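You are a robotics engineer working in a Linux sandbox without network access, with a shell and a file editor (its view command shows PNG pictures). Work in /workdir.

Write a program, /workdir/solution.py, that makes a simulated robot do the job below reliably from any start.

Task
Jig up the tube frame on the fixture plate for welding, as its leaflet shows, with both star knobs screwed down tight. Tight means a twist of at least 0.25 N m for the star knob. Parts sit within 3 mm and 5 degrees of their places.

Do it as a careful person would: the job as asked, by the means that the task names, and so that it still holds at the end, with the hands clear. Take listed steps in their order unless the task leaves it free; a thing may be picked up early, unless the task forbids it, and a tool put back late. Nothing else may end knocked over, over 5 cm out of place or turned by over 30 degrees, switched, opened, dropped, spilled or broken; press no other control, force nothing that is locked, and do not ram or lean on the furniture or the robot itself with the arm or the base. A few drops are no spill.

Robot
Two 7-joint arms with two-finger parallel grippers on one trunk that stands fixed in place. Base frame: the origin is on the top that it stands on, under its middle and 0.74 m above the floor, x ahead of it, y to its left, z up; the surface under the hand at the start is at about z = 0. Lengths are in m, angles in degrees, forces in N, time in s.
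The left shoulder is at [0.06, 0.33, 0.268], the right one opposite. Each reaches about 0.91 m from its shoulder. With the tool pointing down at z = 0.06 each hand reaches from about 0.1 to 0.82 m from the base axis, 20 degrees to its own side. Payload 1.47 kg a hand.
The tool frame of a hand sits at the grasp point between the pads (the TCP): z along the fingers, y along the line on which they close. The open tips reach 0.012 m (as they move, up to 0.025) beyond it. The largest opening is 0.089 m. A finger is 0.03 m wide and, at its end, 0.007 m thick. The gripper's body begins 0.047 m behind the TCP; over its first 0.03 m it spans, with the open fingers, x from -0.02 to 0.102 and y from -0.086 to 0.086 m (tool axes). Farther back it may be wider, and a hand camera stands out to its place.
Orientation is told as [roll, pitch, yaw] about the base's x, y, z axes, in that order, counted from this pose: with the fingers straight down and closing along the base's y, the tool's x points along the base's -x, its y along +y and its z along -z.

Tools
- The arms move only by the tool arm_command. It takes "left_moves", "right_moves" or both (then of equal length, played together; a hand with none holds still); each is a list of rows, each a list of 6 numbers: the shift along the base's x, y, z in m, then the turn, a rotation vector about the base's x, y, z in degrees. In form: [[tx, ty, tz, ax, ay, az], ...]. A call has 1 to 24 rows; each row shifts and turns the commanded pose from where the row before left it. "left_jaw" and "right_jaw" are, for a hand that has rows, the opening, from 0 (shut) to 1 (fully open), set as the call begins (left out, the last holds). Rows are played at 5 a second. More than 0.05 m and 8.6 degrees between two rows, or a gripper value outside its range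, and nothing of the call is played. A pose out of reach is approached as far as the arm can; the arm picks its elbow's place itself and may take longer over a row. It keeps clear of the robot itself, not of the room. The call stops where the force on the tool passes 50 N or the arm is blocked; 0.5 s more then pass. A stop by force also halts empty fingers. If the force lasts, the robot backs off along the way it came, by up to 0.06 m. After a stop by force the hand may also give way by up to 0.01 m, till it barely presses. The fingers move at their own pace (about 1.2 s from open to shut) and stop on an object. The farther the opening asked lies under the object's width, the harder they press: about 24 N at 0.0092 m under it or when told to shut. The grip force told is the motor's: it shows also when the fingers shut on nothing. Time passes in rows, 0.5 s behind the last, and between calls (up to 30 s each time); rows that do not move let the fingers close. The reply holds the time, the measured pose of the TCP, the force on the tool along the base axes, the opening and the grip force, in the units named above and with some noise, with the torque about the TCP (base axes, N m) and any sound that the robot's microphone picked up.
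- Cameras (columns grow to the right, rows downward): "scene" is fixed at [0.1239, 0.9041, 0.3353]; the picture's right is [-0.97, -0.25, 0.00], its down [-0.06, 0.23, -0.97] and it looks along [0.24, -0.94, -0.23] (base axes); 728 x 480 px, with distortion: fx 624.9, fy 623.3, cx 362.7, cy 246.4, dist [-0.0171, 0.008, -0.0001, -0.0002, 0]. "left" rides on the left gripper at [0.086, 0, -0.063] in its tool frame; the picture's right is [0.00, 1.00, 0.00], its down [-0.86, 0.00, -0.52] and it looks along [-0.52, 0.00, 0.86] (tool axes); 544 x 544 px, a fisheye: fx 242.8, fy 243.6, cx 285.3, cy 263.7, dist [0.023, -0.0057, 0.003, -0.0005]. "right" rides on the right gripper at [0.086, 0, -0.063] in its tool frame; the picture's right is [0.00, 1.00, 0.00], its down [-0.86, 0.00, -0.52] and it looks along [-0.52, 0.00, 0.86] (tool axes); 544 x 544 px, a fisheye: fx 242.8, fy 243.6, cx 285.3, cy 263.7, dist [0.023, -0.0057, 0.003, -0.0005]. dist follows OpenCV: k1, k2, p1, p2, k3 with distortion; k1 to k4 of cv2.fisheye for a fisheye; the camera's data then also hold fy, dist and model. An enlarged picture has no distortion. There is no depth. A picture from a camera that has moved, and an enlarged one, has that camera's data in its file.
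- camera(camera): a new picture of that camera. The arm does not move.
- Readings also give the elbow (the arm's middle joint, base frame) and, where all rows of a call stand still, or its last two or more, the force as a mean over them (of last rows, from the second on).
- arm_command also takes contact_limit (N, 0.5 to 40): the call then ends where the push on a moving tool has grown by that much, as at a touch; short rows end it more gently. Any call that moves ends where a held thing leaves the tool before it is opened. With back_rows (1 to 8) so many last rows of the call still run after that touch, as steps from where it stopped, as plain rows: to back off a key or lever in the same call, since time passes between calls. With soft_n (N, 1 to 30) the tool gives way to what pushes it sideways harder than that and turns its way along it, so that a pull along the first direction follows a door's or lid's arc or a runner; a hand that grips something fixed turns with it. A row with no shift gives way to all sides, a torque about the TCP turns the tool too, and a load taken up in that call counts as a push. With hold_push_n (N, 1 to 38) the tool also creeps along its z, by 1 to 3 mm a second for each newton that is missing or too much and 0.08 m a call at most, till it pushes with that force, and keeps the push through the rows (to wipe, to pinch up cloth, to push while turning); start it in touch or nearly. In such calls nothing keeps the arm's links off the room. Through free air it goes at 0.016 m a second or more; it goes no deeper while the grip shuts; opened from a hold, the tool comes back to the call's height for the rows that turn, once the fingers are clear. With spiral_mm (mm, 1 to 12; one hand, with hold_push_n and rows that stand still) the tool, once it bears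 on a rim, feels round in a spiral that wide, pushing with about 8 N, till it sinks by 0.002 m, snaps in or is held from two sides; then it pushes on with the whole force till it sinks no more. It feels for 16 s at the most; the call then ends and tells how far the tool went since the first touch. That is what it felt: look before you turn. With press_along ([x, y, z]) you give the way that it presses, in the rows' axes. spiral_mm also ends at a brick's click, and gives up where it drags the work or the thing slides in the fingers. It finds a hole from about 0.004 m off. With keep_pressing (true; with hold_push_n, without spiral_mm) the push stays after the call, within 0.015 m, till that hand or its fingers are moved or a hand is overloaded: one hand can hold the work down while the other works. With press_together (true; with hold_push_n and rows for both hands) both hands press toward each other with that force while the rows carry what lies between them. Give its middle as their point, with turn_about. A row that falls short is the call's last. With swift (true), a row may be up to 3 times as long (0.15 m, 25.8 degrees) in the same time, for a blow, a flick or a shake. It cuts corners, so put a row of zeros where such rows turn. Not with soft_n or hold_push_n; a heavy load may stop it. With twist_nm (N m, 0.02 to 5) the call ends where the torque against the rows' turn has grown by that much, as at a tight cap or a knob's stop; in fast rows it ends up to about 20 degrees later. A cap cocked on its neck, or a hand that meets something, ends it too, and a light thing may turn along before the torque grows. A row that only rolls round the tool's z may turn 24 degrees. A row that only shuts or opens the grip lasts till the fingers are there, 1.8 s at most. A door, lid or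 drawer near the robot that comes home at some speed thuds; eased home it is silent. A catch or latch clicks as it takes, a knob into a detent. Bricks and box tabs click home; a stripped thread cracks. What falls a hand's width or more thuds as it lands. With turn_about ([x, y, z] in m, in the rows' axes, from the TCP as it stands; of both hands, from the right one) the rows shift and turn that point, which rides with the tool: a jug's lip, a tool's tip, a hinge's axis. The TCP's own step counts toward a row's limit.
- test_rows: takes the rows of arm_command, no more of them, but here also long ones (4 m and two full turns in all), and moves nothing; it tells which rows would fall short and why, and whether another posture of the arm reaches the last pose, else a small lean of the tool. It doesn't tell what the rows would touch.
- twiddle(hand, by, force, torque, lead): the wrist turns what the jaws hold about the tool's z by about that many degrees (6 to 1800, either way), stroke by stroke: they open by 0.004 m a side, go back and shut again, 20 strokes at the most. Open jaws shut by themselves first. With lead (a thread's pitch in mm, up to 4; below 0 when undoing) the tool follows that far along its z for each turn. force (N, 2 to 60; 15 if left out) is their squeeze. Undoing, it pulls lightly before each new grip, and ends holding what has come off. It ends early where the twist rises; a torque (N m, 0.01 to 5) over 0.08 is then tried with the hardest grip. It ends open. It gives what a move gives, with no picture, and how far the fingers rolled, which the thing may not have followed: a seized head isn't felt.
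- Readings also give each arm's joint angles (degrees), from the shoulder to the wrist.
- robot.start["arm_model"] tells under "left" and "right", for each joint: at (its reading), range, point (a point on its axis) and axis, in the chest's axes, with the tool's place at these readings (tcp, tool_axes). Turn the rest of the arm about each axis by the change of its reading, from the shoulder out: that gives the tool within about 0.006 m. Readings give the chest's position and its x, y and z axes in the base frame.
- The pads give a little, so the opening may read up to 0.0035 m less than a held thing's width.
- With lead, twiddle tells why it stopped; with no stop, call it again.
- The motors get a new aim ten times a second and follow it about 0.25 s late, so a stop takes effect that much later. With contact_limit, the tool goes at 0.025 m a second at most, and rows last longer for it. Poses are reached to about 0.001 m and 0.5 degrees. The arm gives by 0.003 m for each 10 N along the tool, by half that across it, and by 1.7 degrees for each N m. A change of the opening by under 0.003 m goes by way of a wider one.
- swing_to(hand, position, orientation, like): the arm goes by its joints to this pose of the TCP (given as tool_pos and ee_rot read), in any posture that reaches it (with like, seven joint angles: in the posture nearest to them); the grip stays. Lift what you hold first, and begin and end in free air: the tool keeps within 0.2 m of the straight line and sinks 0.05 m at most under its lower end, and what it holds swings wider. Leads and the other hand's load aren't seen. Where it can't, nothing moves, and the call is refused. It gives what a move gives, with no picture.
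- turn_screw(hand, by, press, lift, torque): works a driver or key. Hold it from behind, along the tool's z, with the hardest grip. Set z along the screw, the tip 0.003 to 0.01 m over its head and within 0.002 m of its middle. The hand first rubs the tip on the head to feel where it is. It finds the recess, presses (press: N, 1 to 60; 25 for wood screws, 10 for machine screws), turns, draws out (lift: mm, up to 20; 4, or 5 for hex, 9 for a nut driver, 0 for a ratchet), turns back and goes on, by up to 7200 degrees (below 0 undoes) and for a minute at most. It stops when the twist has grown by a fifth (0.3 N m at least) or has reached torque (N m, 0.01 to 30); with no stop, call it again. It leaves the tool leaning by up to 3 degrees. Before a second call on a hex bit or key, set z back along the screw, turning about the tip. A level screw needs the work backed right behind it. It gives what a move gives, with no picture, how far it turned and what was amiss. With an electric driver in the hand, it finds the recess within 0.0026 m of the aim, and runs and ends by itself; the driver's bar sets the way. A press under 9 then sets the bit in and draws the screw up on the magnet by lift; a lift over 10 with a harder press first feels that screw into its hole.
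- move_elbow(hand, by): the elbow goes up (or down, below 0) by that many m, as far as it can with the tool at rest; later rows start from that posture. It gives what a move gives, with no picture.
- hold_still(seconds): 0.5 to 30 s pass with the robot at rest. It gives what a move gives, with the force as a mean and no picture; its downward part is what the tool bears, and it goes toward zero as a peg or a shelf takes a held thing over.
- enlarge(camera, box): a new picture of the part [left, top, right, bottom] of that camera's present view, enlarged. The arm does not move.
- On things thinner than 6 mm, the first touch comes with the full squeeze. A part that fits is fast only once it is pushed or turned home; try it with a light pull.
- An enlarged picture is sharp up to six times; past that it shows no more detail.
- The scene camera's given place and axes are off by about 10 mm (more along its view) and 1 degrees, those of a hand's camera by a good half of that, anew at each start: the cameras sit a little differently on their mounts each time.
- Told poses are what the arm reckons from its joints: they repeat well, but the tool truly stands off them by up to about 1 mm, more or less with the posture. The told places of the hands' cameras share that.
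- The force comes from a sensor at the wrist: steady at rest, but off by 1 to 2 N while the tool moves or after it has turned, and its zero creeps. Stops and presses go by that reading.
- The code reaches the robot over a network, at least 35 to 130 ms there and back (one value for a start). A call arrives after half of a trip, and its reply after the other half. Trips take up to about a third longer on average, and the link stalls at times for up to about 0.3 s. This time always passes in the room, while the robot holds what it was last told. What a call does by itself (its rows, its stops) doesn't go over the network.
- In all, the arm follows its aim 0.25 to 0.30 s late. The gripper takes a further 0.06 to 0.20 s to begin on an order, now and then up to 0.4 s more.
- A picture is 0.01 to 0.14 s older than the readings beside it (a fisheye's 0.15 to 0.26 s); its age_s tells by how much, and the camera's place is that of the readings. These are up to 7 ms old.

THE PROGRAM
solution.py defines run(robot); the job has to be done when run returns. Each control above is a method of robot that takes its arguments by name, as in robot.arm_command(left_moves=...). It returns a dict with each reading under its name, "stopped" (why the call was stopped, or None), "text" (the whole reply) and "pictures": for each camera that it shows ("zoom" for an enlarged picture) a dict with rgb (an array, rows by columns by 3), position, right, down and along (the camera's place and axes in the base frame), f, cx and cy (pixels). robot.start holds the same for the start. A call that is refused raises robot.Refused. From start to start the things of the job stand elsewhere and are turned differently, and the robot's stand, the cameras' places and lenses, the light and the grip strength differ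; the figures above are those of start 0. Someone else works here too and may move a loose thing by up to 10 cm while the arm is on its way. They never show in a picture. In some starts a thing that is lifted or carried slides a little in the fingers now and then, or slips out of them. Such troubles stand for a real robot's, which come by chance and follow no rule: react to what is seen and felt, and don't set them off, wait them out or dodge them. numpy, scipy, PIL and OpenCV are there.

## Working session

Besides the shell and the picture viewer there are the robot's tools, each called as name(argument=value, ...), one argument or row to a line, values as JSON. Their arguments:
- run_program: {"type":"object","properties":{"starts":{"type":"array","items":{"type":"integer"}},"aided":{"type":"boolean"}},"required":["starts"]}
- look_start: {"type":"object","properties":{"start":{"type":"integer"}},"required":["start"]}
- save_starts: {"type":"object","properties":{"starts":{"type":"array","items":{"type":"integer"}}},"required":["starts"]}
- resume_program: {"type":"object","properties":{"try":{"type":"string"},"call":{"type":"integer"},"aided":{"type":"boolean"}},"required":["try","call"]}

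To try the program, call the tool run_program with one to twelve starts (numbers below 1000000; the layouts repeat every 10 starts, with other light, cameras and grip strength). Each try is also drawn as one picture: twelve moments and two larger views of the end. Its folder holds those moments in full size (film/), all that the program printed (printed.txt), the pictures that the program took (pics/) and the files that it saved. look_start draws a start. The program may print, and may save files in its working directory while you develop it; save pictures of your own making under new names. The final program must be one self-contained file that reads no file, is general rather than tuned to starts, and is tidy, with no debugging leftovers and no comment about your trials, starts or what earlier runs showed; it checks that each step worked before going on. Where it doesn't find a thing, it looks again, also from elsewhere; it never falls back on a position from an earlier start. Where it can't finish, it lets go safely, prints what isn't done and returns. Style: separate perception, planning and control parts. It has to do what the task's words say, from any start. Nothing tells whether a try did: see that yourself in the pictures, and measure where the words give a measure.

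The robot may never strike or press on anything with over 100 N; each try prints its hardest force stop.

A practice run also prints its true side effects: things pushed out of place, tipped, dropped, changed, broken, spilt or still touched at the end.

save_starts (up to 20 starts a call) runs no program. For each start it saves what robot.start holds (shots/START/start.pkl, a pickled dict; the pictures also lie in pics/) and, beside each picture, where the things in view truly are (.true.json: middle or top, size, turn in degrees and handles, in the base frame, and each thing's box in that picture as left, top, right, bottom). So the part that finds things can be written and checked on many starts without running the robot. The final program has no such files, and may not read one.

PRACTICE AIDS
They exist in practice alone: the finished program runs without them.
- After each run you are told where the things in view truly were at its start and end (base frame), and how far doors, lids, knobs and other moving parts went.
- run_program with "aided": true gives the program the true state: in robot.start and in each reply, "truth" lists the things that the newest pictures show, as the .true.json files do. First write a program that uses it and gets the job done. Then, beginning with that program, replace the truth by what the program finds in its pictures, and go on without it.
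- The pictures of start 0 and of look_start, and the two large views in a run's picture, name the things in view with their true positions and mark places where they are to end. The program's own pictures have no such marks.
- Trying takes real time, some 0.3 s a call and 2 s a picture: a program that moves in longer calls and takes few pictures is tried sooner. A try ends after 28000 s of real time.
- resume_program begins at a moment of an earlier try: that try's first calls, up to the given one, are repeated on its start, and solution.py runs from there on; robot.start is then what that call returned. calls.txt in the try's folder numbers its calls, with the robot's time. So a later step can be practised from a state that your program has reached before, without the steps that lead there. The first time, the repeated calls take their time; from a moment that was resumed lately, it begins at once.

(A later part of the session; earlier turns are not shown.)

```bash
cd /workdir; cat src/a_model.py
```

```text
"""Jig up the tube frame on the fixture plate, in the order of its leaflet.

Lengths are in metres and angles in degrees. A "pose" is a 4 x 4 matrix; a hand's
"stance" is [x, y, z, roll, pitch, yaw] with the yaw counted on past a full turn.
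"""
import contextlib
import copy
import itertools
from dataclasses import dataclass, replace

import cv2
import numpy as np
from scipy.ndimage import minimum_filter1d
from scipy.optimize import least_squares
from scipy.spatial import cKDTree
from scipy.spatial.transform import Rotation

# ======================================================================================
# Geometry
# ======================================================================================

FINGERS_DOWN = np.diag([-1.0, 1.0, -1.0, 1.0])


def make_pose(x=0.0, y=0.0, z=0.0, roll=0.0, pitch=0.0, yaw=0.0):
    pose = np.eye(4)
    pose[:3, :3] = Rotation.from_euler("xyz", [roll, pitch, yaw], degrees=True).as_matrix()
    pose[:3, 3] = x, y, z
    return pose


def small_pose(step):
    """The pose of a shift (m) and a rotation vector (rad)."""
    pose = np.eye(4)
    pose[:3, :3] = cv2.Rodrigues(np.asarray(step[3:6], float))[0]
    pose[:3, 3] = step[:3]
    return pose


def apply(pose, points):
    return np.asarray(points) @ pose[:3, :3].T + pose[:3, 3]


def inverse(pose):
    return np.linalg.inv(pose)


def wrap(angle, period=360.0):
    return (angle + period / 2) % period - period / 2


def yaw_of(pose):
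    return np.degrees(np.arctan2(pose[1, 0], pose[0, 0]))


def tilt_of(pose):
    return np.degrees(np.arccos(np.clip(pose[2, 2], -1, 1)))


def tool_pose(stance):
    return make_pose(*stance) @ FINGERS_DOWN


def stance_of(pose, near_yaw):
    angles = Rotation.from_matrix((pose @ FINGERS_DOWN)[:3, :3]).as_euler("xyz", degrees=True)
    angles[2] = near_yaw + wrap(angles[2] - near_yaw)
    return np.r_[pose[:3, 3], angles]


def raised(stance, by):
    return stance + np.r_[0, 0, by, 0, 0, 0]


def backed(stance, by):
    """The stance moved as steeply upward as the faces of its pads allow."""
    closing = tool_pose(stance)[:3, 1]
    way = np.array([0, 0, 1]) - closing[2] * closing
    return stance + np.r_[by * way / np.linalg.norm(way), 0, 0, 0]


def corners(boxes):
    """The eight corners of each box (low corner, high corner)."""
    return np.array([list(itertools.product(*zip(low, high))) for low, high in boxes])


def circle(radius, count=32):
    angles = np.arange(count) * 2 * np.pi / count
    return radius * np.c_[np.cos(angles), np.sin(angles)]


def rectangle(length, width):
    return np.array([[-1, -1], [1, -1], [1, 1], [-1, 1]]) * [length / 2, width / 2]


def walk_outline(outline, spacing):
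    """Points along an anticlockwise outline, with the outward normal and the side's number there.

    An outline of many corners counts as having four sides.
    """
    points, normals, sides = [], [], []
    for side, (a, b) in enumerate(zip(outline, np.roll(outline, -1, axis=0))):
        length = np.linalg.norm(b - a)
        count = max(1, round(length / spacing))
        points += [a + (b - a) * (k + 0.5) / count for k in range(count)]
        normals += [(b - a)[::-1] * [1, -1] / length] * count
        sides += [side if len(outline) < 8 else 4 * side // len(outline)] * count
    return np.array(points), np.array(normals), np.array(sides)


def cover(outline, z, spacing=0.003):
    """Points that cover a level outline and its inside."""
    steps = [np.arange(low, high, spacing) for low, high in zip(outline.min(0), outline.max(0))]
    inside = [spot for spot in itertools.product(*steps) if cv2.pointPolygonTest(np.float32(outline), spot, False) > 0]
    spots = np.vstack([outline, walk_outline(outline, 0.0025)[0], *inside])
    return np.c_[spots, np.full(len(spots), z)]


# A sample of an edge: the two faces that meet there, and the side of the model that it belongs to.
# A side of -1 may help a fit but need not be found. A smooth edge shows only as a silhouette.
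EDGE = np.dtype([("point", float, 3), ("tangent", float, 3), ("faces", float, (2, 3)), ("side", int), ("smooth", bool)])


def rim(outline, z, spacing, slopes, first_side=0, one_side=False):
    """Edge samples of a level outline, between faces of two slopes (0: a top, 180: a bottom)."""
    points, normals, sides = walk_outline(outline, spacing)
    edges = np.zeros(len(points), EDGE)
    edges["point"][:, :2], edges["point"][:, 2] = points, z
    edges["tangent"][:, :2] = normals[:, ::-1] * [-1, 1]
    edges["faces"][..., :2] = normals[:, None] * np.sin(np.radians(slopes))[:, None]
    edges["faces"][..., 2] = np.cos(np.radians(slopes))
    edges["side"] = first_side + (0 if one_side else sides)
    return edges


def uprights(outline, top, bottom, first_side):
    """Edge samples down the corners of an outline; those of a round one are smooth."""
    normals, heights = walk_outline(outline, 1.0)[1], np.arange(bottom + 0.001, top, 0.002)
    edges = np.zeros((len(heights), len(outline)), EDGE)
    edges["point"][..., :2], edges["point"][..., 2] = outline, heights[:, None]
    edges["tangent"][..., 2] = 1
    edges["faces"][..., :2] = np.stack([normals, np.roll(normals, 1, axis=0)], 1)
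    edges["smooth"] = len(outline) >= 8
    edges["side"] = first_side + (0 if len(outline) >= 8 else np.arange(len(outline)))
    return edges.ravel()


# ======================================================================================
# The kit: its parts, and their places as the leaflet shows them
# ======================================================================================


@dataclass(eq=False)
class Kind:
    """A kind of part. Its origin is the middle of its top face; jaws close along its y."""
    name: str
    outline: np.ndarray      # of the body, seen from above
    height: float            # of the body
    turns: int               # how many turns about z look alike; 0 for a round part
    colour: str
    grip_depth: float        # how far below its top the finger tips take it
    entry: float             # how far above its place it may first touch the jig
    bore: np.ndarray = None  # outline of the hole in its top face
    face: np.ndarray = None  # the outline that stands out on top, if not the body's
    chamfer: float = 0.0     # from that face down to the body's outline
    shank: float = 0.0       # length of the round shank under the body
    shank_radius: float = 0.0

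    def __post_init__(self):
        self.radius = np.linalg.norm(self.outline, axis=1).max()
        self.width = np.ptp(self.outline[:, 1])
        self.length = self.height + self.shank
        self.middle = np.array([0, 0, -self.length / 2])
        self.span = np.hypot(self.radius, self.length / 2)
        self.is_long = bool(self.radius > 0.05)
        self.face = self.outline if self.face is None else self.face
        layers = [cover(self.outline, z) for z in np.linspace(0, -self.height, 2 + int(self.height / 0.01))]
        layers += [cover(circle(self.shank_radius, 12), -self.length)] if self.shank else []
        self.cloud = np.vstack(layers)
        points, normals, _ = walk_outline(self.outline, self.radius / 4)
        self.core = np.c_[points - min(0.003 + self.chamfer, self.width / 8) * normals, np.full(len(points), -self.height / 2)]
        self.edges = np.concatenate(list(self.trace_edges()))

    def trace_edges(self):
        spacing, face_below = 0.004 if self.is_long else 0.002, self.outline if self.chamfer else self.face
        yield rim(self.face, 0, spacing, (0, 0 if self.chamfer else 90))
        yield rim(face_below, -self.height, spacing, (90, 180), 10)
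        yield uprights(self.outline, -self.chamfer, -self.height, 20)
        if self.chamfer:
            yield rim(circle(self.radius - self.chamfer), -0.0003, spacing, (0, 45), 29, True)
            yield rim(self.outline, -self.chamfer, spacing, (45, 90), 30, True)
        if self.bore is not None:
            yield rim(self.bore, 0, spacing, (0, 0), 31, True)
            yield rim(circle(0.005, 20) if self.shank else self.bore, -self.length, spacing, (180, 180), 32, True)
        if self.shank > 0.01:
            yield rim(circle(self.shank_radius - 0.001, 20), -self.length, spacing, (90, 180), 33, True)
            yield uprights(circle(self.shank_radius), -self.height - 0.003, -self.length, 34)
        elif self.shank:
            yield rim(circle(self.shank_radius), -self.length, spacing, (130, 180), 35)

    def edges_at(self, pose):
        """Its edges as they count in this pose: marks on top and the outline from above must be found."""
        up, edges = pose[2, :3], self.edges.copy()
        low, high = np.sort(edges["faces"] @ up).T
        needed = np.where(edges["smooth"], np.abs(high) < 0.6, (high > 0.45) & ((low < 0.45) | (low == high)))
        edges["side"][~needed] = -1
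        return edges[(np.abs(edges["tangent"] @ up) < 0.8) & (high > -0.7)]


def mitred(length):
    half = length / 2
    return np.array([[-half, -0.01], [half, -0.01], [half - 0.02, 0.01], [0.02 - half, 0.01]])


def star(radius):
    """A seven-lobed outline with one tip on its y axis."""
    return circle(radius, 28)[:, ::-1] * [-1, 1] * np.tile([1, 0.903, 0.805, 0.903], 7)[:, None]


PIN = Kind("stop pin", circle(0.0125), 0.0273, 0, "steel or yellow", 0.021, 0.018,
           face=circle(0.008), chamfer=0.0025, shank=0.018, shank_radius=0.0078)
LONG_TUBE = Kind("long tube", mitred(0.223), 0.020, 1, "steel", 0.017, 0.025)
SHORT_TUBE = Kind("short tube", mitred(0.173), 0.020, 1, "steel", 0.017, 0.025)
GUSSET = Kind("corner gusset", np.array([[-31.1, -15.9], [31.1, -15.9], [36, -11], [9.1, 15.9],
                                         [-9.1, 15.9], [-36, -11]]) / 1000, 0.008, 1, "steel", 0.007, 0.020)
BAR = Kind("clamp bar", rectangle(0.172, 0.025), 0.012, 2, "red", 0.010, 0.025, bore=circle(0.0055, 20))
WASHER = Kind("clamp washer", circle(0.012), 0.004, 0, "steel", 0.004, 0.013,
              bore=circle(0.006, 20), face=circle(0.0115))
KNOB = Kind("star knob", star(0.02), 0.016, 7, "black", 0.015, 0.009,
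            bore=star(0.00595), face=star(0.0195), shank=0.004, shank_radius=0.012)
KINDS = (PIN, LONG_TUBE, SHORT_TUBE, GUSSET, BAR, WASHER, KNOB)
TUBES = (LONG_TUBE, SHORT_TUBE)

# The plate's origin is the middle of its top face; its y runs through both studs.
PLATE_OUTLINE = rectangle(0.25, 0.30)
PLATE_HEIGHT = 0.034
HOLES = np.array([[x, y, 0] for x in np.linspace(-0.1, 0.1, 5) for y in np.linspace(-0.125, 0.125, 6)])
HOLE_RADIUS = 0.008
RINGS = np.array([[0, 0.125], [0.1, 0.075], [-0.1, 0.075], [0.1, -0.075], [-0.1, -0.075], [0, -0.125]])
RING_RADIUS = 0.015
STUDS = np.array([[0, 0.05], [0, -0.05]])
STUD_HEIGHT = 0.045
PLATE_BOX = (np.r_[PLATE_OUTLINE[0], -PLATE_HEIGHT], np.r_[PLATE_OUTLINE[2], 0])
STUD_BOX = (np.array([-0.006, -0.006, 0]), np.array([0.006, 0.006, STUD_HEIGHT]))
THREAD_PITCH = 0.0015
THREAD_LEFT = 0.0065  # for a knob to go down, once it has been started
PLATE_EDGES = np.concatenate([rim(circle(HOLE_RADIUS, 16) + hole[:2], 0, 1, (0, 0), one_side=True) for hole in HOLES]
                             + [rim(circle(RING_RADIUS) + ring, 0, 1, (0, 0), one_side=True) for ring in RINGS])


# The boards of the racks: the kinds that they bear, how far they reach beyond these along and across, their height.
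RACK_BOARDS = (((PIN,), 0.030, 0.028, 0.024), ((WASHER,), 0.042, 0.006, 0.012),
               ((GUSSET,), 0.019, 0.012, 0.012), ((GUSSET, WASHER), 0.036, 0.030, 0.004))
RACK_FLOORS = {PIN: 0.024, GUSSET: 0.012, WASHER: 0.012}


@dataclass(eq=False)
class Part:
    kind: Kind
    pose: np.ndarray

    @property
    def cloud(self):
        return apply(self.pose, self.kind.cloud)

    @property
    def middle(self):
        return apply(self.pose, self.kind.middle)

    @property
    def screen(self):
        """A box just inside its body."""
        outline = self.kind.outline
        return self.pose, (np.r_[outline.min(0), -self.kind.height] + 0.0013, np.r_[outline.max(0), 0] - 0.0013)

    def holds(self, point, margin=0.004):
        return np.linalg.norm(self.cloud - point, axis=1).min() < margin

    def right_way_up(self):
        """The same part, turned over if it lies on its back and both its faces are alike."""
        if self.kind.shank or self.pose[2, 2] >= 0:
            return self
        return Part(self.kind, self.pose @ make_pose(z=-self.kind.height, pitch=180))


def leaflet_places():
    """Every part at its place in the plate's frame, in the leaflet's order."""
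    ends = (make_pose(), make_pose(yaw=180))
    corner = make_pose(0.0675, -0.0925, GUSSET.height, yaw=-135)
    on_studs = ((BAR, 0.032), (WASHER, 0.036), (KNOB, 0.056))
    return ([Part(PIN, make_pose(*ring, PIN.height)) for ring in RINGS]
            + [Part(LONG_TUBE, end @ make_pose(-0.0775, 0, LONG_TUBE.height, yaw=-90)) for end in ends]
            + [Part(SHORT_TUBE, end @ make_pose(0, -0.1025, SHORT_TUBE.height)) for end in ends]
            + [Part(GUSSET, end @ corner @ make_pose(y=-0.0249)) for end in ends]
            + [Part(kind, make_pose(*stud, z)) for kind, z in on_studs for stud in STUDS])


# ======================================================================================
# The robot's hand
# ======================================================================================

FULL_OPENING = 0.0887


def finger_reach(opening):
    """How far the finger tips stand beyond the TCP; the fingers swing on links."""
    return np.sqrt(0.055 ** 2 - (opening / 2 - 0.009) ** 2) - 0.030


def hand_boxes(opening):
    """The gripper as boxes (low corner, high corner) in its tool frame."""
    tip, pad = finger_reach(opening), opening / 2
    finger = [((-0.0155, pad, tip - 0.043), (0.0155, pad + 0.007, tip)),
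              ((-0.008, pad + 0.007, tip - 0.043), (0.008, pad + 0.013, tip - 0.008)),
              ((-0.015, pad, tip - 0.055), (0.015, pad + 0.020, tip - 0.043)),
              ((-0.015, pad, tip - 0.070), (0.015, pad + 0.034, tip - 0.055)),
              ((-0.015, 0.0, -0.090), (0.015, pad + 0.047, tip - 0.070))]
    mirrored = [((a[0], -b[1], a[2]), (b[0], -a[1], b[2])) for a, b in finger]
    body = [((-0.028, -0.052, -0.150), (0.028, 0.052, -0.047))]
    return np.array(finger + mirrored + body)


CAMERA_PLACE = (0.086, 0.0, -0.063)
CAMERA_AND_WRIST = np.array([((0.060, -0.020, -0.110), (0.105, 0.020, -0.047)),
                             ((-0.060, -0.020, -0.150), (-0.028, 0.020, -0.075)),
                             ((-0.045, -0.045, -0.330), (0.045, 0.045, -0.150))])
HAND_CORNERS = corners([*hand_boxes(0.02), *hand_boxes(FULL_OPENING), *CAMERA_AND_WRIST]).reshape(-1, 3)
```

```bash
cd /workdir; cat src/c_planning.py
```

```text
# ======================================================================================
# Planning
# ======================================================================================

YAW_RANGE = {"left": (-50, 300), "right": (-300, 50)}
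OUTWARD = {"left": 1, "right": -1}
ROBOT_POSTS = ((0.06, 0.33), (0.06, -0.33), (-0.01, 0.0))  # both arms' feet and the trunk
POST_RADIUS = 0.063
SHOULDER = np.array([0.06, 0.33, 0.268])  # the left one
WRIST = (0.0, 0.0, -0.247)                # in the tool's frame
FINGER_GAP = 0.003       # beside a part, as the fingers come down
LEAST_GAP = 0.0018       # the same where room is short
RELEASE_GAP = 0.002      # beside a part, as they let go
GUSSET_SETBACK = 0.017   # a gusset is set down this far short of its corner, which has no room for a finger
TRAVEL_HEIGHT = 0.103    # of the lowest point of the hand and its load
KIT_REACH = 0.47         # to either side of the plate; what lies farther belongs to other kits
MOST_LEAN = 62           # of the hand, from straight down


def misplacement(place, pose):
    """How far a pose is from a place: in metres, and in degrees of turn or tilt."""
    offset = inverse(place.pose) @ pose
    turn = abs(wrap(yaw_of(offset), 360 / place.kind.turns)) if place.kind.turns in (1, 2) else 0
    return np.linalg.norm(offset[:3, 3]), max(turn, tilt_of(offset))


def sits_at(place, pose, tolerance):
    distance, angle = misplacement(place, pose)
    return distance < tolerance and angle < (4 if place.kind.turns else 8)


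def tolerance_for(kind, tries):
    """How far off a part may sit; the long tubes must leave room for the short ones, and patience has its end."""
    return min((0.0012 if kind is LONG_TUBE else 0.0019) + 0.00015 * tries, 0.0028)


def before_corner(gusset, place):
    """Whether a gusset lies so that a push brings it home."""
    offset = inverse(place.pose) @ gusset.pose
    x, y, z = offset[:3, 3]
    return abs(x) < 0.007 and -GUSSET_SETBACK - 0.012 < y < 0.003 and abs(z) < 0.003 and misplacement(place, gusset.pose)[1] < 15


def on_stud(knob, place):
    x, y, z = (inverse(place.pose) @ knob.pose)[:3, 3]
    return np.hypot(x, y) < 0.0025 and z < KNOB.entry + 0.003 and tilt_of(knob.pose) < 10


def from_feet(points):
    """How far points are from the nearer arm's foot, seen from above."""
    return np.hypot(points[..., 0] - SHOULDER[0], np.abs(points[..., 1]) - SHOULDER[1])


class Bench:
    """What is known of the table: the plate, what stands fixed, and where each part is."""

    def __init__(self, plate):
        self.plate = plate
        self.places = [Part(place.kind, plate @ place.pose) for place in leaflet_places()]
        self.studs = [(plate @ make_pose(*stud), STUD_BOX) for stud in STUDS]
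        self.fixed = np.zeros((0, 3))
        self.leaflet_feet = np.array([[1.0, 0.0]])
        self.seated = {}     # place: the part there, as seen
        self.loose = []
        self.last_seen = {}  # kind: where to begin the search for a part that is lacking
        self.tolerance = tolerance_for(PIN, 0)

    def map_fixed_things(self, leaflet_feet):
        """Points on the plate and its studs, the racks, the robot's posts, the leaning leaflets and behind them."""
        studs = [cover(circle(radius) + stud, z) for stud in STUDS
                 for radius, z in ((0.0081, 0.005), (0.005, 0.015), (0.005, 0.03), (0.005, STUD_HEIGHT))]
        clouds = [apply(self.plate, np.vstack([cover(PLATE_OUTLINE, 0, 0.005), *studs]))]
        for kinds, along, across, z in RACK_BOARDS:
            racked = [part.pose[:2, 3] for part in self.loose if part.kind in kinds
                      and abs(part.pose[2, 3] - part.kind.height - RACK_FLOORS[part.kind]) < 0.004]
            if len(racked) > 1:
                middle, size, turn = cv2.minAreaRect(np.float32(racked) * 1000)
                outline = rectangle(max(size) / 1000 + 2 * along, min(size) / 1000 + 2 * across)
                board = make_pose(*np.divide(middle, 1000), yaw=turn + 90 * (size[0] < size[1]))
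                clouds.append(apply(board, cover(outline, z, 0.005)))
        back = leaflet_feet[:, 0].max()
        for z in np.arange(0.003, 0.26, 0.008):
            clouds += [np.c_[circle(POST_RADIUS, 48) + post, np.full(48, z)] for post in ROBOT_POSTS]
            clouds.append(np.c_[np.minimum(leaflet_feet[:, 0] + 0.72 * z, back), leaflet_feet[:, 1],
                                np.full(len(leaflet_feet), z)])
        self.fixed, self.leaflet_feet = np.vstack(clouds), leaflet_feet

    def parts(self, *but):
        return [part for part in [*self.seated.values(), *self.loose] if part not in but]

    def obstacles(self, *but):
        return np.vstack([self.fixed] + [part.cloud for part in self.parts(*but)])

    def loose_near(self, points, distance):
        tree = cKDTree(points[:, :2])
        return [part for part in self.loose if tree.query(part.cloud[:, :2])[0].min() < distance]

    def screens(self, above=0.0):
        """The boxes of the studs, and of the parts that rise above a height."""
        return self.studs + [part.screen for part in self.parts() if part.cloud[:, 2].max() > above]

    def lacks(self, kind):
        return sum(place.kind is kind for place in self.places) > sum(part.kind is kind for part in self.parts())

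    def uppermost(self, part):
        """The top of the pile that a part lies under, or else the part itself."""
        cloud = part.cloud
        below = cKDTree(cloud[:, :2])
        for other in self.parts(part):
            over = other.cloud[below.query(other.cloud[:, :2])[0] < 0.002]
            if len(over) and over[:, 2].min() > cloud[cKDTree(over[:, :2]).query(cloud[:, :2])[0] < 0.004, 2].mean():
                return self.uppermost(other) if other.middle[2] > part.middle[2] else other
        return part

    def known_edges(self):
        return [(PLATE_EDGES, self.plate)] + [(part.kind.edges_at(part.pose), part.pose) for part in self.parts()]

    def side_of(self, point):
        return "left" if point[1] > self.plate[1, 3] else "right"

    def sides_for(self, point):
        """The arms that may work at a point: the nearer one first, unless it would have to fold up."""
        sides = sorted(OUTWARD, key=lambda side: side != self.side_of(point))
        if abs(point[1]) < 0.23 and from_feet(point) < 0.2:
            return sides[::-1]
        return sides if abs(point[1]) < 0.3 else sides[:1]

    def is_taken(self, points):
        """Which points lie within a known thing, or beyond the kit's share of the table."""
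        x, y, _ = np.moveaxis(points, -1, 0)
        taken = (np.abs(y - self.plate[1, 3]) > KIT_REACH) | (x > np.interp(y, *self.leaflet_feet.T[::-1]) + 0.006)
        for post in ROBOT_POSTS:
            taken |= np.hypot(x - post[0], y - post[1]) < POST_RADIUS + 0.025
        for pose, (low, high) in [(self.plate, PLATE_BOX), *self.screens()]:
            local = apply(inverse(pose), points)
            taken |= np.all((local > low + 0.001) & (local < high - 0.001), axis=-1)
        return taken

    def is_new(self, part):
        """Whether a finding has room where it is, and is none of the known parts."""
        return (self.is_taken(apply(part.pose, part.kind.core)).mean() < 0.3
                and not any(other.kind is part.kind and other.holds(part.middle) for other in self.parts()))

    def bears(self, part):
        """Whether a finding rests on the table or on a known thing."""
        cloud, obstacles = part.cloud, self.obstacles()
        near = obstacles[np.linalg.norm(obstacles - part.middle, axis=1) < part.kind.span + 0.01]
        return cloud[:, 2].min() > -0.005 and (cloud[:, 2].min() < 0.006 or cKDTree(near).query(cloud)[0].min() < 0.007)

    def open_places(self, kind):
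        return [place for place in self.places if place.kind is kind and place not in self.seated]

    def note(self, part):
        """File a part that was seen; a knob is seated only once it has been found tight."""
        part = part.right_way_up()
        for place in self.open_places(part.kind):
            if part.kind is not KNOB and sits_at(place, part.pose, self.tolerance):
                self.seated[place] = part
                return
        self.loose.append(part)

    def forget(self, part):
        self.loose = [other for other in self.loose if other is not part]
        self.seated = {place: other for place, other in self.seated.items() if other is not part}

    def lose(self, part):
        self.forget(part)
        self.last_seen[part.kind] = part.middle

    def next_place(self):
        return next((place for place in self.places if place not in self.seated), None)

    def target_for(self, place):
        """Where to set a part down: a gusset short of its corner, a tube midway between its neighbours' mitres."""
        if place.kind is GUSSET:
            return Part(GUSSET, place.pose @ make_pose(y=-GUSSET_SETBACK))
        shift = 0.0
        for end, (other, part) in itertools.product((-1, 1), self.seated.items()):
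            mitre = [end * (place.kind.radius - 0.01), 0, 0]
            if place.kind in TUBES and other.kind in TUBES and other.holds(apply(place.pose, mitre)):
                x, y, _ = apply(inverse(place.pose) @ part.pose @ inverse(other.pose) @ place.pose, mitre) - mitre
                shift += (x + end * y) / 2
        return Part(place.kind, place.pose @ make_pose(x=np.clip(shift, -0.001, 0.001)))

    def part_for(self, place):
        """The loose part to take next: one on the way to this place, else what lies on top or nearest."""
        def rank(part):
            begun = before_corner if part.kind is GUSSET else on_stud
            claims = [other for other in self.open_places(part.kind) if part.kind in (GUSSET, KNOB) and begun(part, other)]
            nearness = np.linalg.norm(part.middle[:2] - self.plate[:2, 3]) - 10 * part.cloud[:, 2].max()
            return place not in claims, len(claims), nearness
        return min((part for part in self.loose if part.kind is place.kind), key=rank, default=None)


# ---- room for the hand


def hand_space(opening):
    return np.vstack([hand_boxes(opening), CAMERA_AND_WRIST])


def height_over_table(tool, opening):
    """The heights of the lowest points of the fingers and of the rest of the hand."""
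    boxes = hand_space(opening)
    lowest = apply(tool, corners(boxes))[..., 2].min(1)
    finger = boxes[:, 1, 2] > 0
    return lowest[finger].min(), lowest[~finger].min()


def clearance(tool, opening, obstacles):
    """The hand's gap to the table and the obstacles, leaving aside what the finger tips at most graze."""
    tips, rest = height_over_table(tool, opening)
    gap = min(0.02, rest, tips if tips < -0.001 else 1)
    local = apply(inverse(tool), obstacles[obstacles[:, 2] > min(tips + 0.001, rest - 0.01)])
    local = local[np.all((local > [-0.08, -0.115, -0.35]) & (local < [0.125, 0.115, 0.045]), axis=1)]
    for low, high in hand_space(opening):
        beyond = np.maximum(low - local, local - high)
        gap = (np.linalg.norm(np.maximum(beyond, 0), axis=1) + np.minimum(beyond.max(1), 0)).min(initial=gap)
    return gap


def crowding(tool, opening, obstacles, least_gap=-0.0011):
    """What it costs to have the hand here; without end where it does not fit."""
    gap = clearance(tool, opening, obstacles)
    return np.inf if gap < least_gap else (max(0.0, 0.008 - gap) / 0.001) ** 2


def cramp(tool, side):
    """What it costs to fold the arm up for this pose; without end where it would press on itself."""
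    span = np.linalg.norm(apply(tool, WRIST) - SHOULDER * [1, OUTWARD[side], 1])
    return np.inf if span < 0.155 else (max(0.0, 0.22 - span) / 0.01) ** 2


def opening_for(width, tool, obstacles):
    """An opening that shares the room beside a part between both faces of the fingers."""
    room = FINGER_GAP + clearance(tool, width + 2 * FINGER_GAP, obstacles)
    return width + 2 * np.clip(room / 2, LEAST_GAP, FINGER_GAP)


def turns_for(side, step):
    """Yaws within the wrist's range."""
    low, high = YAW_RANGE[side]
    return [yaw for yaw in range(-360, 360, step) if low < yaw < high]


def stances_for(tool, side):
    """The stances that give a tool pose within the wrist's range."""
    low, high = YAW_RANGE[side]
    if tilt_of(tool @ FINGERS_DOWN) > MOST_LEAN or abs(tool[2, 1]) > 0.72:
        return []
    stance = stance_of(tool, (low + high) / 2)
    return [stance] if low <= stance[5] <= high else []


# ---- grasps and transfers


@dataclass
class Grasp:
    """A hold on a part: the tool's pose in the part's frame, and the width between the pads."""
    kind: Kind
    tool: np.ndarray
    width: float

    @property
    def load(self):
        """The part's points in the tool's frame."""
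        return apply(inverse(self.tool), self.kind.cloud)

    def depth(self, stance):
        """How far the hand must back off from this stance for its finger tips to be clear of the part."""
        way = (backed(stance, 1.0) - stance)[:3] @ tool_pose(stance)[:3, :3]
        tips = np.array([[x, 0, finger_reach(self.width)] for x in (-0.0155, 0.0155)])
        return (self.load[np.abs(self.load[:, 0]) < 0.04] @ way).max() - (tips @ way).min()


@dataclass
class Transfer:
    grasp: Grasp
    take: np.ndarray
    put: np.ndarray


def alike(part):
    """The poses in which a part looks the same."""
    count = part.kind.turns or 24
    return [part.pose @ make_pose(yaw=360 * k / count) for k in range(count)]


def grasp_at(kind, tips, width):
    """The grasp with the finger tips at a pose whose z points back along the hand."""
    centred = make_pose(y=kind.outline[:, 1].max() - kind.width / 2)
    return Grasp(kind, centred @ tips @ make_pose(z=finger_reach(width)) @ FINGERS_DOWN, width)


def plain_grasps(kind, farthest=0.05):
    """Grasps from above a part, each with what it costs in steadiness."""
    shifts = [shift for shift in (0, 0.018, 0.036, 0.05, 0.065, 0.08) if shift <= min(farthest, kind.radius - 0.03)] or [0]
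    leans = (0, 12, -12, 24, -24, 36, -36) if kind.is_long else (0,)
    for shift, lean, turn in itertools.product({*shifts, *np.negative(shifts)}, leans, (0, 180) if kind.turns % 2 else (0,)):
        depth = kind.grip_depth - 0.0155 * abs(np.sin(np.radians(lean)))
        tips = make_pose(shift, 0, -depth, pitch=lean, yaw=turn)
        yield grasp_at(kind, tips, kind.width), 200 * abs(shift) + 0.8 * abs(lean)


def swivelling_grasps(kind, tilt):
    """Grasps of a round part that turn it about the jaws' line, as far toward upright as may be: (grasp, lie, cost)."""
    pitches = [pitch for pitch in (0, 90, -90, 180) if abs(pitch) < tilt + 30]
    for lean, pitch, deep, across, turn in itertools.product(range(-180, 180, 10), pitches, (0.007, 0.004),
                                                             (0, 0.005, -0.005, 0.01, -0.01), (0, 180) if kind.turns else (0,)):
        if abs(wrap(lean + pitch)) <= MOST_LEAN:
            tips = make_pose(z=-kind.height / 2, pitch=lean) @ make_pose(across, 0, -deep, yaw=turn)
            cost = 0.6 * abs(pitch) + 600 * abs(across) - 1000 * deep + 0.007 * wrap(lean + pitch) ** 2
            yield grasp_at(kind, tips, kind.width), make_pose(pitch=pitch), cost


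def nipping_grasps(kind):
    """Grasps of a small flat part by a corner of the pads, or by little more than its upper half: (grasp, lie, cost)."""
    for lean, across, deep, turn in itertools.product(range(-36, 37, 12), (0, 0.005, -0.005, 0.01, -0.01),
                                                      (kind.height / 2, 0.0007), (0, 180) if kind.turns else (0,)):
        tips = make_pose(z=-kind.height / 2, pitch=lean) @ make_pose(across, 0, -deep, yaw=turn)
        yield grasp_at(kind, tips, kind.width), np.eye(4), 30 + 0.3 * abs(lean) + 600 * abs(across) - 6000 * deep


def toppling_grasps(kind):
    """Grasps of a flat part on edge, which is then leant over until it falls flat: (grasp, lie, cost)."""
    roll = max(42, np.degrees(np.arctan2(kind.height, kind.width)) + 9)
    shifts = (0, 0.02, -0.02, 0.04, -0.04, 0.06, -0.06) if kind.is_long else (0,)
    spins = range(0, 360 if kind.turns else 1, 180 if kind.is_long else 15)
    for shift, spin, bite, turn, way in itertools.product(shifts, spins, (0.0095, 0.0065), (0, 180), (1, -1)):
        edge = make_pose(shift, 0, -kind.height / 2, roll=90, yaw=spin)
        local = apply(inverse(edge), kind.cloud)
        top = local[np.abs(local[:, 0]) < 0.012, 2].max()
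        grasp = grasp_at(kind, edge @ make_pose(z=top - bite, yaw=turn), kind.height)
        yield grasp, tool_pose([0, 0, 0, way * roll, 0, 0]) @ inverse(grasp.tool), 300 * abs(shift) - 2000 * bite


def takes(part, grasp, obstacles, side, shunned):
    """The stances in which a grasp can be had on a part, each with its cost."""
    for pose in alike(part):
        tool = pose @ grasp.tool
        tries = sum(np.linalg.norm(tool[:3, 3] - other[:3, 3]) < 0.006
                    and np.all(np.abs(np.sum(tool * other, 0)[1:3]) > 0.97) for other in shunned)
        for stance in stances_for(tool, side):
            cost = cramp(tool, side) + crowding(tool, grasp.width + 2 * FINGER_GAP, obstacles) if tries < 2 else np.inf
            slant = abs(stance[3]) + (0 if part.kind.is_long else 0.007 * stance[4] ** 2)
            if cost < np.inf:
                yield cost + 25 * tries + slant, stance


def plan_transfers(part, place, obstacles, side, yaw, shunned):
    """Ways to move a part straight to its place, best first."""
    kind, options = part.kind, []
    for grasp, cost in plain_grasps(kind):
        puts = [(crowding(pose @ grasp.tool, kind.width + 2 * RELEASE_GAP - 0.001, obstacles), stance)
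                for pose in alike(place) for stance in stances_for(pose @ grasp.tool, side)]
        for (take_cost, take), (put_cost, put) in itertools.product(takes(part, grasp, obstacles, side, shunned), puts):
            turning = 0.02 * (abs(take[5] - yaw) + abs(put[5] - take[5]))
            if kind is KNOB:  # leave the wrist room to start the thread
                turning += 0.2 * (YAW_RANGE[side][1] - put[5])
            options.append((cost + take_cost + put_cost + turning, Transfer(grasp, take, put)))
    return [transfer for cost, transfer in sorted(options, key=lambda option: option[0]) if cost < np.inf]


def on_table(grasp, lie):
    """The tool's pose when the part, this way up and over the origin, or else a finger tip rests on the table."""
    tool, middle = lie @ grasp.tool, apply(lie, grasp.kind.middle)
    lowest = min(apply(lie, grasp.kind.cloud)[:, 2].min(), height_over_table(tool, grasp.width + 2 * RELEASE_GAP)[0])
    return make_pose(-middle[0], -middle[1], -lowest) @ tool


def free_puts(grasp, lie, start, plate, obstacles, side):
    """Stances that set a held part on a free spot of the table, this way up: the nearest for each turn of the hand."""
    tool, options = on_table(grasp, lie), []
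    footprint = apply(tool, grasp.load)[::4]
    taken = cKDTree(obstacles[:, :2])
    spots = np.array(list(itertools.product(np.arange(0.12, 0.52, 0.02), plate[1, 3] + np.arange(-0.3, 0.31, 0.02))))
    spots = spots[(OUTWARD[side] * spots[:, 1] > -0.08) & (from_feet(spots) > 0.22)]
    spots = spots[np.argsort(np.linalg.norm(spots - start[:2], axis=1))]
    above_table, tools = obstacles[obstacles[:, 2] > 0], [tool]
    if grasp.kind.shank and abs(lie[2, 2]) < 0.5:  # to stand it up later, the hand must lean toward its top
        tools.append(tool_pose([0, 0, 0.03, 0, 60, np.degrees(np.arctan2(lie[1, 2], lie[0, 2]))]))

    def has_room(pose):
        return (abs(apply(pose, [0, 0, -0.15])[1] - plate[1, 3]) < 0.34 and not cramp(pose, side)
                and clearance(pose, grasp.width + 2 * RELEASE_GAP, above_table) > 0.004)

    for yaw in turns_for(side, 30):
        turn = make_pose(yaw=yaw - yaw_of(tool @ FINGERS_DOWN))
        gaps = taken.query(spots[:, None] + apply(turn, footprint)[:, :2], distance_upper_bound=0.04)[0].min(1)
        for spot in spots[gaps > 0.028]:
            poses = [make_pose(*spot) @ turn @ each for each in tools]
            if all(map(has_room, poses)):
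                options.append((100 * np.linalg.norm(spot - start[:2]) + 0.1 * abs(yaw - start[5]), stance_of(poses[0], yaw)))
                break
    return [stance for _, stance in sorted(options, key=lambda option: option[0])]


def plan_set_asides(part, plate, obstacles, side, yaw, shunned):
    """Ways to set a part that lies awkwardly on a free spot, more nearly upright; best first."""
    kind, options = part.kind, []
    ways = [(grasp, np.eye(4), cost) for grasp, cost in plain_grasps(kind, kind.radius)]
    ways += swivelling_grasps(kind, tilt_of(part.pose)) if kind.shank else toppling_grasps(kind)
    ways += nipping_grasps(kind) if kind in (GUSSET, WASHER) else []
    for grasp, lie, cost in ways:
        tool = on_table(grasp, lie)
        fall, rest = apply(tool, grasp.load)[:, 2].min(), height_over_table(tool, grasp.width + 2 * RELEASE_GAP)[1]
        if fall < (0.001 if kind.shank else 0.008) and rest > 0.005:
            cost += 1000 * max(0.0, 0.015 - rest) + 2000 * fall
            options += [(cost + take_cost + 0.02 * abs(take[5] - yaw), grasp, lie, take)
                        for take_cost, take in takes(part, grasp, obstacles, side, shunned)]
    tried = []
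    for _, grasp, lie, take in sorted(options, key=lambda option: option[0]):
        turn = np.r_[take[3:], stance_of(lie @ grasp.tool, 0)[3:5]]
        if len(tried) < 12 and all(np.abs(turn - other).max() > 8 for other in tried):
            tried.append(turn)
            yield from (Transfer(grasp, take, put) for put in free_puts(grasp, lie, take, plate, obstacles, side))


def plan_drags(part, plate, obstacles, side, yaw, earlier):
    """Ways to drag a part into more room under shut fingers, best first: (first stance, last stance)."""
    cloud = part.cloud
    central = cloud[np.linalg.norm(cloud[:, :2] - part.middle[:2], axis=1) < 0.008]
    top = np.r_[part.middle[:2], central[:, 2].max() + finger_reach(0)]
    beside = obstacles[obstacles[:, 2] > cloud[:, 2].min() + 0.003]
    walls, options = cKDTree(beside[:, :2]), []

    def room(shift):
        """The share of the part that touches something, and a measure of the room around it."""
        gaps = np.minimum(walls.query(cloud[:, :2] + shift)[0], 0.025)
        return np.mean(gaps < 0.003), gaps.min() + gaps.mean()

    touching, first_room = room(0)
    for way in circle(1, 48):
        repeats = sum(np.linalg.norm(first[:2] - top[:2]) < 0.01 and np.dot(last[:2] - first[:2], way) > 0
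                      for first, last in earlier)
        gains = [(0.0, 0.0)]
        for length in np.arange(0.004, 0.12, 0.004):
            (x, y), (touches, new_room) = top[:2] + way * length, room(way * length)
            astray = x < min(top[0], 0.12) or abs(y - plate[1, 3]) > max(abs(top[1] - plate[1, 3]), 0.34)
            if astray or touches > 1.2 * touching + 0.2 / np.sqrt(len(cloud)):
                break
            gains.append((new_room - first_room - 0.1 * length, length))
        gain, length = max(gains)
        options += [(0.02 * repeats - gain, np.r_[way * length, 0, 0, 0, 0])] * bool(gain > 0.003)

    def cost_of(first, shift):
        tools = [tool_pose(stance) for stance in np.linspace(first, first + shift, 6)]
        return max(cramp(tool, side) + crowding(tool, 0, obstacles, 0.0012) for tool in tools) + 0.02 * abs(first[5] - yaw)

    for _, shift in sorted(options, key=lambda option: option[0]):
        ways = [(cost_of(first, shift) + 1000 * ahead, first) for ahead in (0, 0.004, 0.008) for turn in turns_for(side, 15)
                for first in [np.r_[top, 0, 0, turn] + ahead * shift / np.linalg.norm(shift)]]
        yield from ((first, first + shift) for cost, first in sorted(ways, key=lambda way: way[0])[:3] if cost < np.inf)


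def plan_gusset_push(gusset, place, obstacles, side, yaw):
    """Ways to push a gusset home with shut fingers, best first: (first stance, last stance)."""
    behind, options = GUSSET.outline[:, 1].min() - 0.007, []
    for across, turn in itertools.product((-0.009, -0.006, 0.006, 0.009), (0, 180)):
        z = finger_reach(0) - GUSSET.grip_depth + 0.001
        level = make_pose(*gusset.pose[:3, 3], yaw=yaw_of(gusset.pose))
        first = level @ make_pose(across, behind - 0.003, z, yaw=turn) @ FINGERS_DOWN
        last = place.pose @ make_pose(across, behind + 0.0012, z, yaw=turn) @ FINGERS_DOWN
        options += [(crowding(first, 0, obstacles) + 0.02 * abs(stance[5] - yaw), stance, stance_of(last, stance[5]))
                    for stance in stances_for(first, side)]
    return [option[1:] for option in sorted(options, key=lambda option: option[0]) if option[0] < np.inf]


# ---- ways through the air


def descent(goal, place):
    """Stances that lower a part to its goal in short legs; a tube clears the pins' tops, then slides down along them."""
    legs = [raised(goal, place.kind.entry + height) for height in (0.009, 0.0065, 0.004, 0.0015)]
    if place.kind in TUBES:
        inward = np.r_[place.pose[:3, 1] * 0.0004, 0, 0, 0]
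        return ([leg + 2 * inward for leg in [*legs, raised(goal, 0.0235)]]
                + [raised(goal, height) - inward for height in (0.0225, 0.017, -0.001)])
    return legs + [raised(goal, -0.001)]


def aloft(stance, points=HAND_CORNERS):
    """The stance at travelling height, for these points of the hand and its load."""
    return raised(stance, TRAVEL_HEIGHT - apply(tool_pose(stance), points)[:, 2].min())


def route(start, end):
    """The way of an empty hand: up to travelling height, across, and down."""
    return [aloft(stance) for stance in (start, end) if stance[2] < aloft(stance)[2] - 0.003] + [end]


def carrying_route(grasp, start, end, bench):
    """The way of a loaded hand; it turns where the hand and the part have room to swing."""
    points = np.vstack([HAND_CORNERS, grasp.load[::5]])
    height = max(aloft(stance, points)[2] for stance in np.linspace(start, end, 7))
    first, last = (raised(stance, height - stance[2]) for stance in (start, end))
    halfway, centre = (first[:3] + last[:3]) / 2, np.r_[bench.plate[:2, 3], height]
    turns = ([np.r_[halfway, first[3:]]], [np.r_[halfway, last[3:]]], [np.r_[centre, first[3:]], np.r_[centre, last[3:]]])
    tall = cKDTree(bench.fixed[bench.fixed[:, 2] > TRAVEL_HEIGHT - 0.02])

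    def room(way):
        stances = np.vstack([np.linspace(a, b, 10) for a, b in zip(way, way[1:])])
        return min(0.015, tall.query([apply(tool_pose(stance), points) for stance in stances], distance_upper_bound=0.02)[0].min())

    return max(([first, *turn, last] for turn in turns), key=room) + [end]


# ---- places to look from


def calibration_stances(plate, side):
    """Stances whose cameras see the whole plate from different sides and slants."""
    stances = []
    for pitch, yaw in ((25, 0), (0, 90), (25, 90), (0, 180)):
        offset = make_pose(yaw=OUTWARD[side] * yaw)[:3, 0] * (0.045 - 0.0015 * pitch)
        stances.append(np.r_[plate[:3, 3] + offset + [0, 0, 0.16], 0, pitch, OUTWARD[side] * yaw])
    return stances


def survey_stances(plate, side):
    """Stances that look over the table on one side of the plate."""
    x, y = plate[:2, 3]
    return [np.array([x + dx, y + OUTWARD[side] * dy, 0.2, 0, 0, 0])
            for dx, dy in ((-0.03, 0.17), (0.14, 0.17), (0.14, 0.32), (0.0, 0.34))]


def viewing_stances(eye, obstacles, side, yaw):
    """Stances with room around them that put the hand's camera at a point, the least turn first."""
    for turn in sorted([yaw, *turns_for(side, 45)], key=lambda turn: abs(turn - yaw)):
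        stance = np.r_[eye - apply(tool_pose([0, 0, 0, 0, 0, turn]), CAMERA_PLACE), 0, 0, turn]
        if stance[0] > 0.1 and from_feet(stance) > 0.18 and clearance(tool_pose(stance), FULL_OPENING, obstacles) > 0.015:
            yield stance


def eye_over(spot, height):
    """A place for the camera over a spot, or as near it as the arms' feet allow."""
    eye = np.r_[spot[:2], height]
    while from_feet(eye) < 0.125:
        eye[0] += 0.005
    return eye


def eyes_around(spot, radius, height):
    return [eye_over(spot[:2] + offset, height) for offset in circle(radius, 8)[1::2]]


def close_eyes(point):
    return [eye_over(point, 0.2), *eyes_around(point, 0.065, 0.2)]


def search_spots(plate, last_seen):
    """The spot where a part was last, then spots all over the kit's part of the table, the nearest first."""
    spots = [np.r_[x, plate[1, 3] + y, 0.03] for x in (0.19, 0.43) for y in (-0.32, -0.11, 0.11, 0.32)]
    return [last_seen, *sorted(spots, key=lambda spot: np.linalg.norm(spot - last_seen))]


def rest_stance(plate, side):
    return np.array([0.36, plate[1, 3] + OUTWARD[side] * 0.4, 0.28, 0, 0, 0])
```

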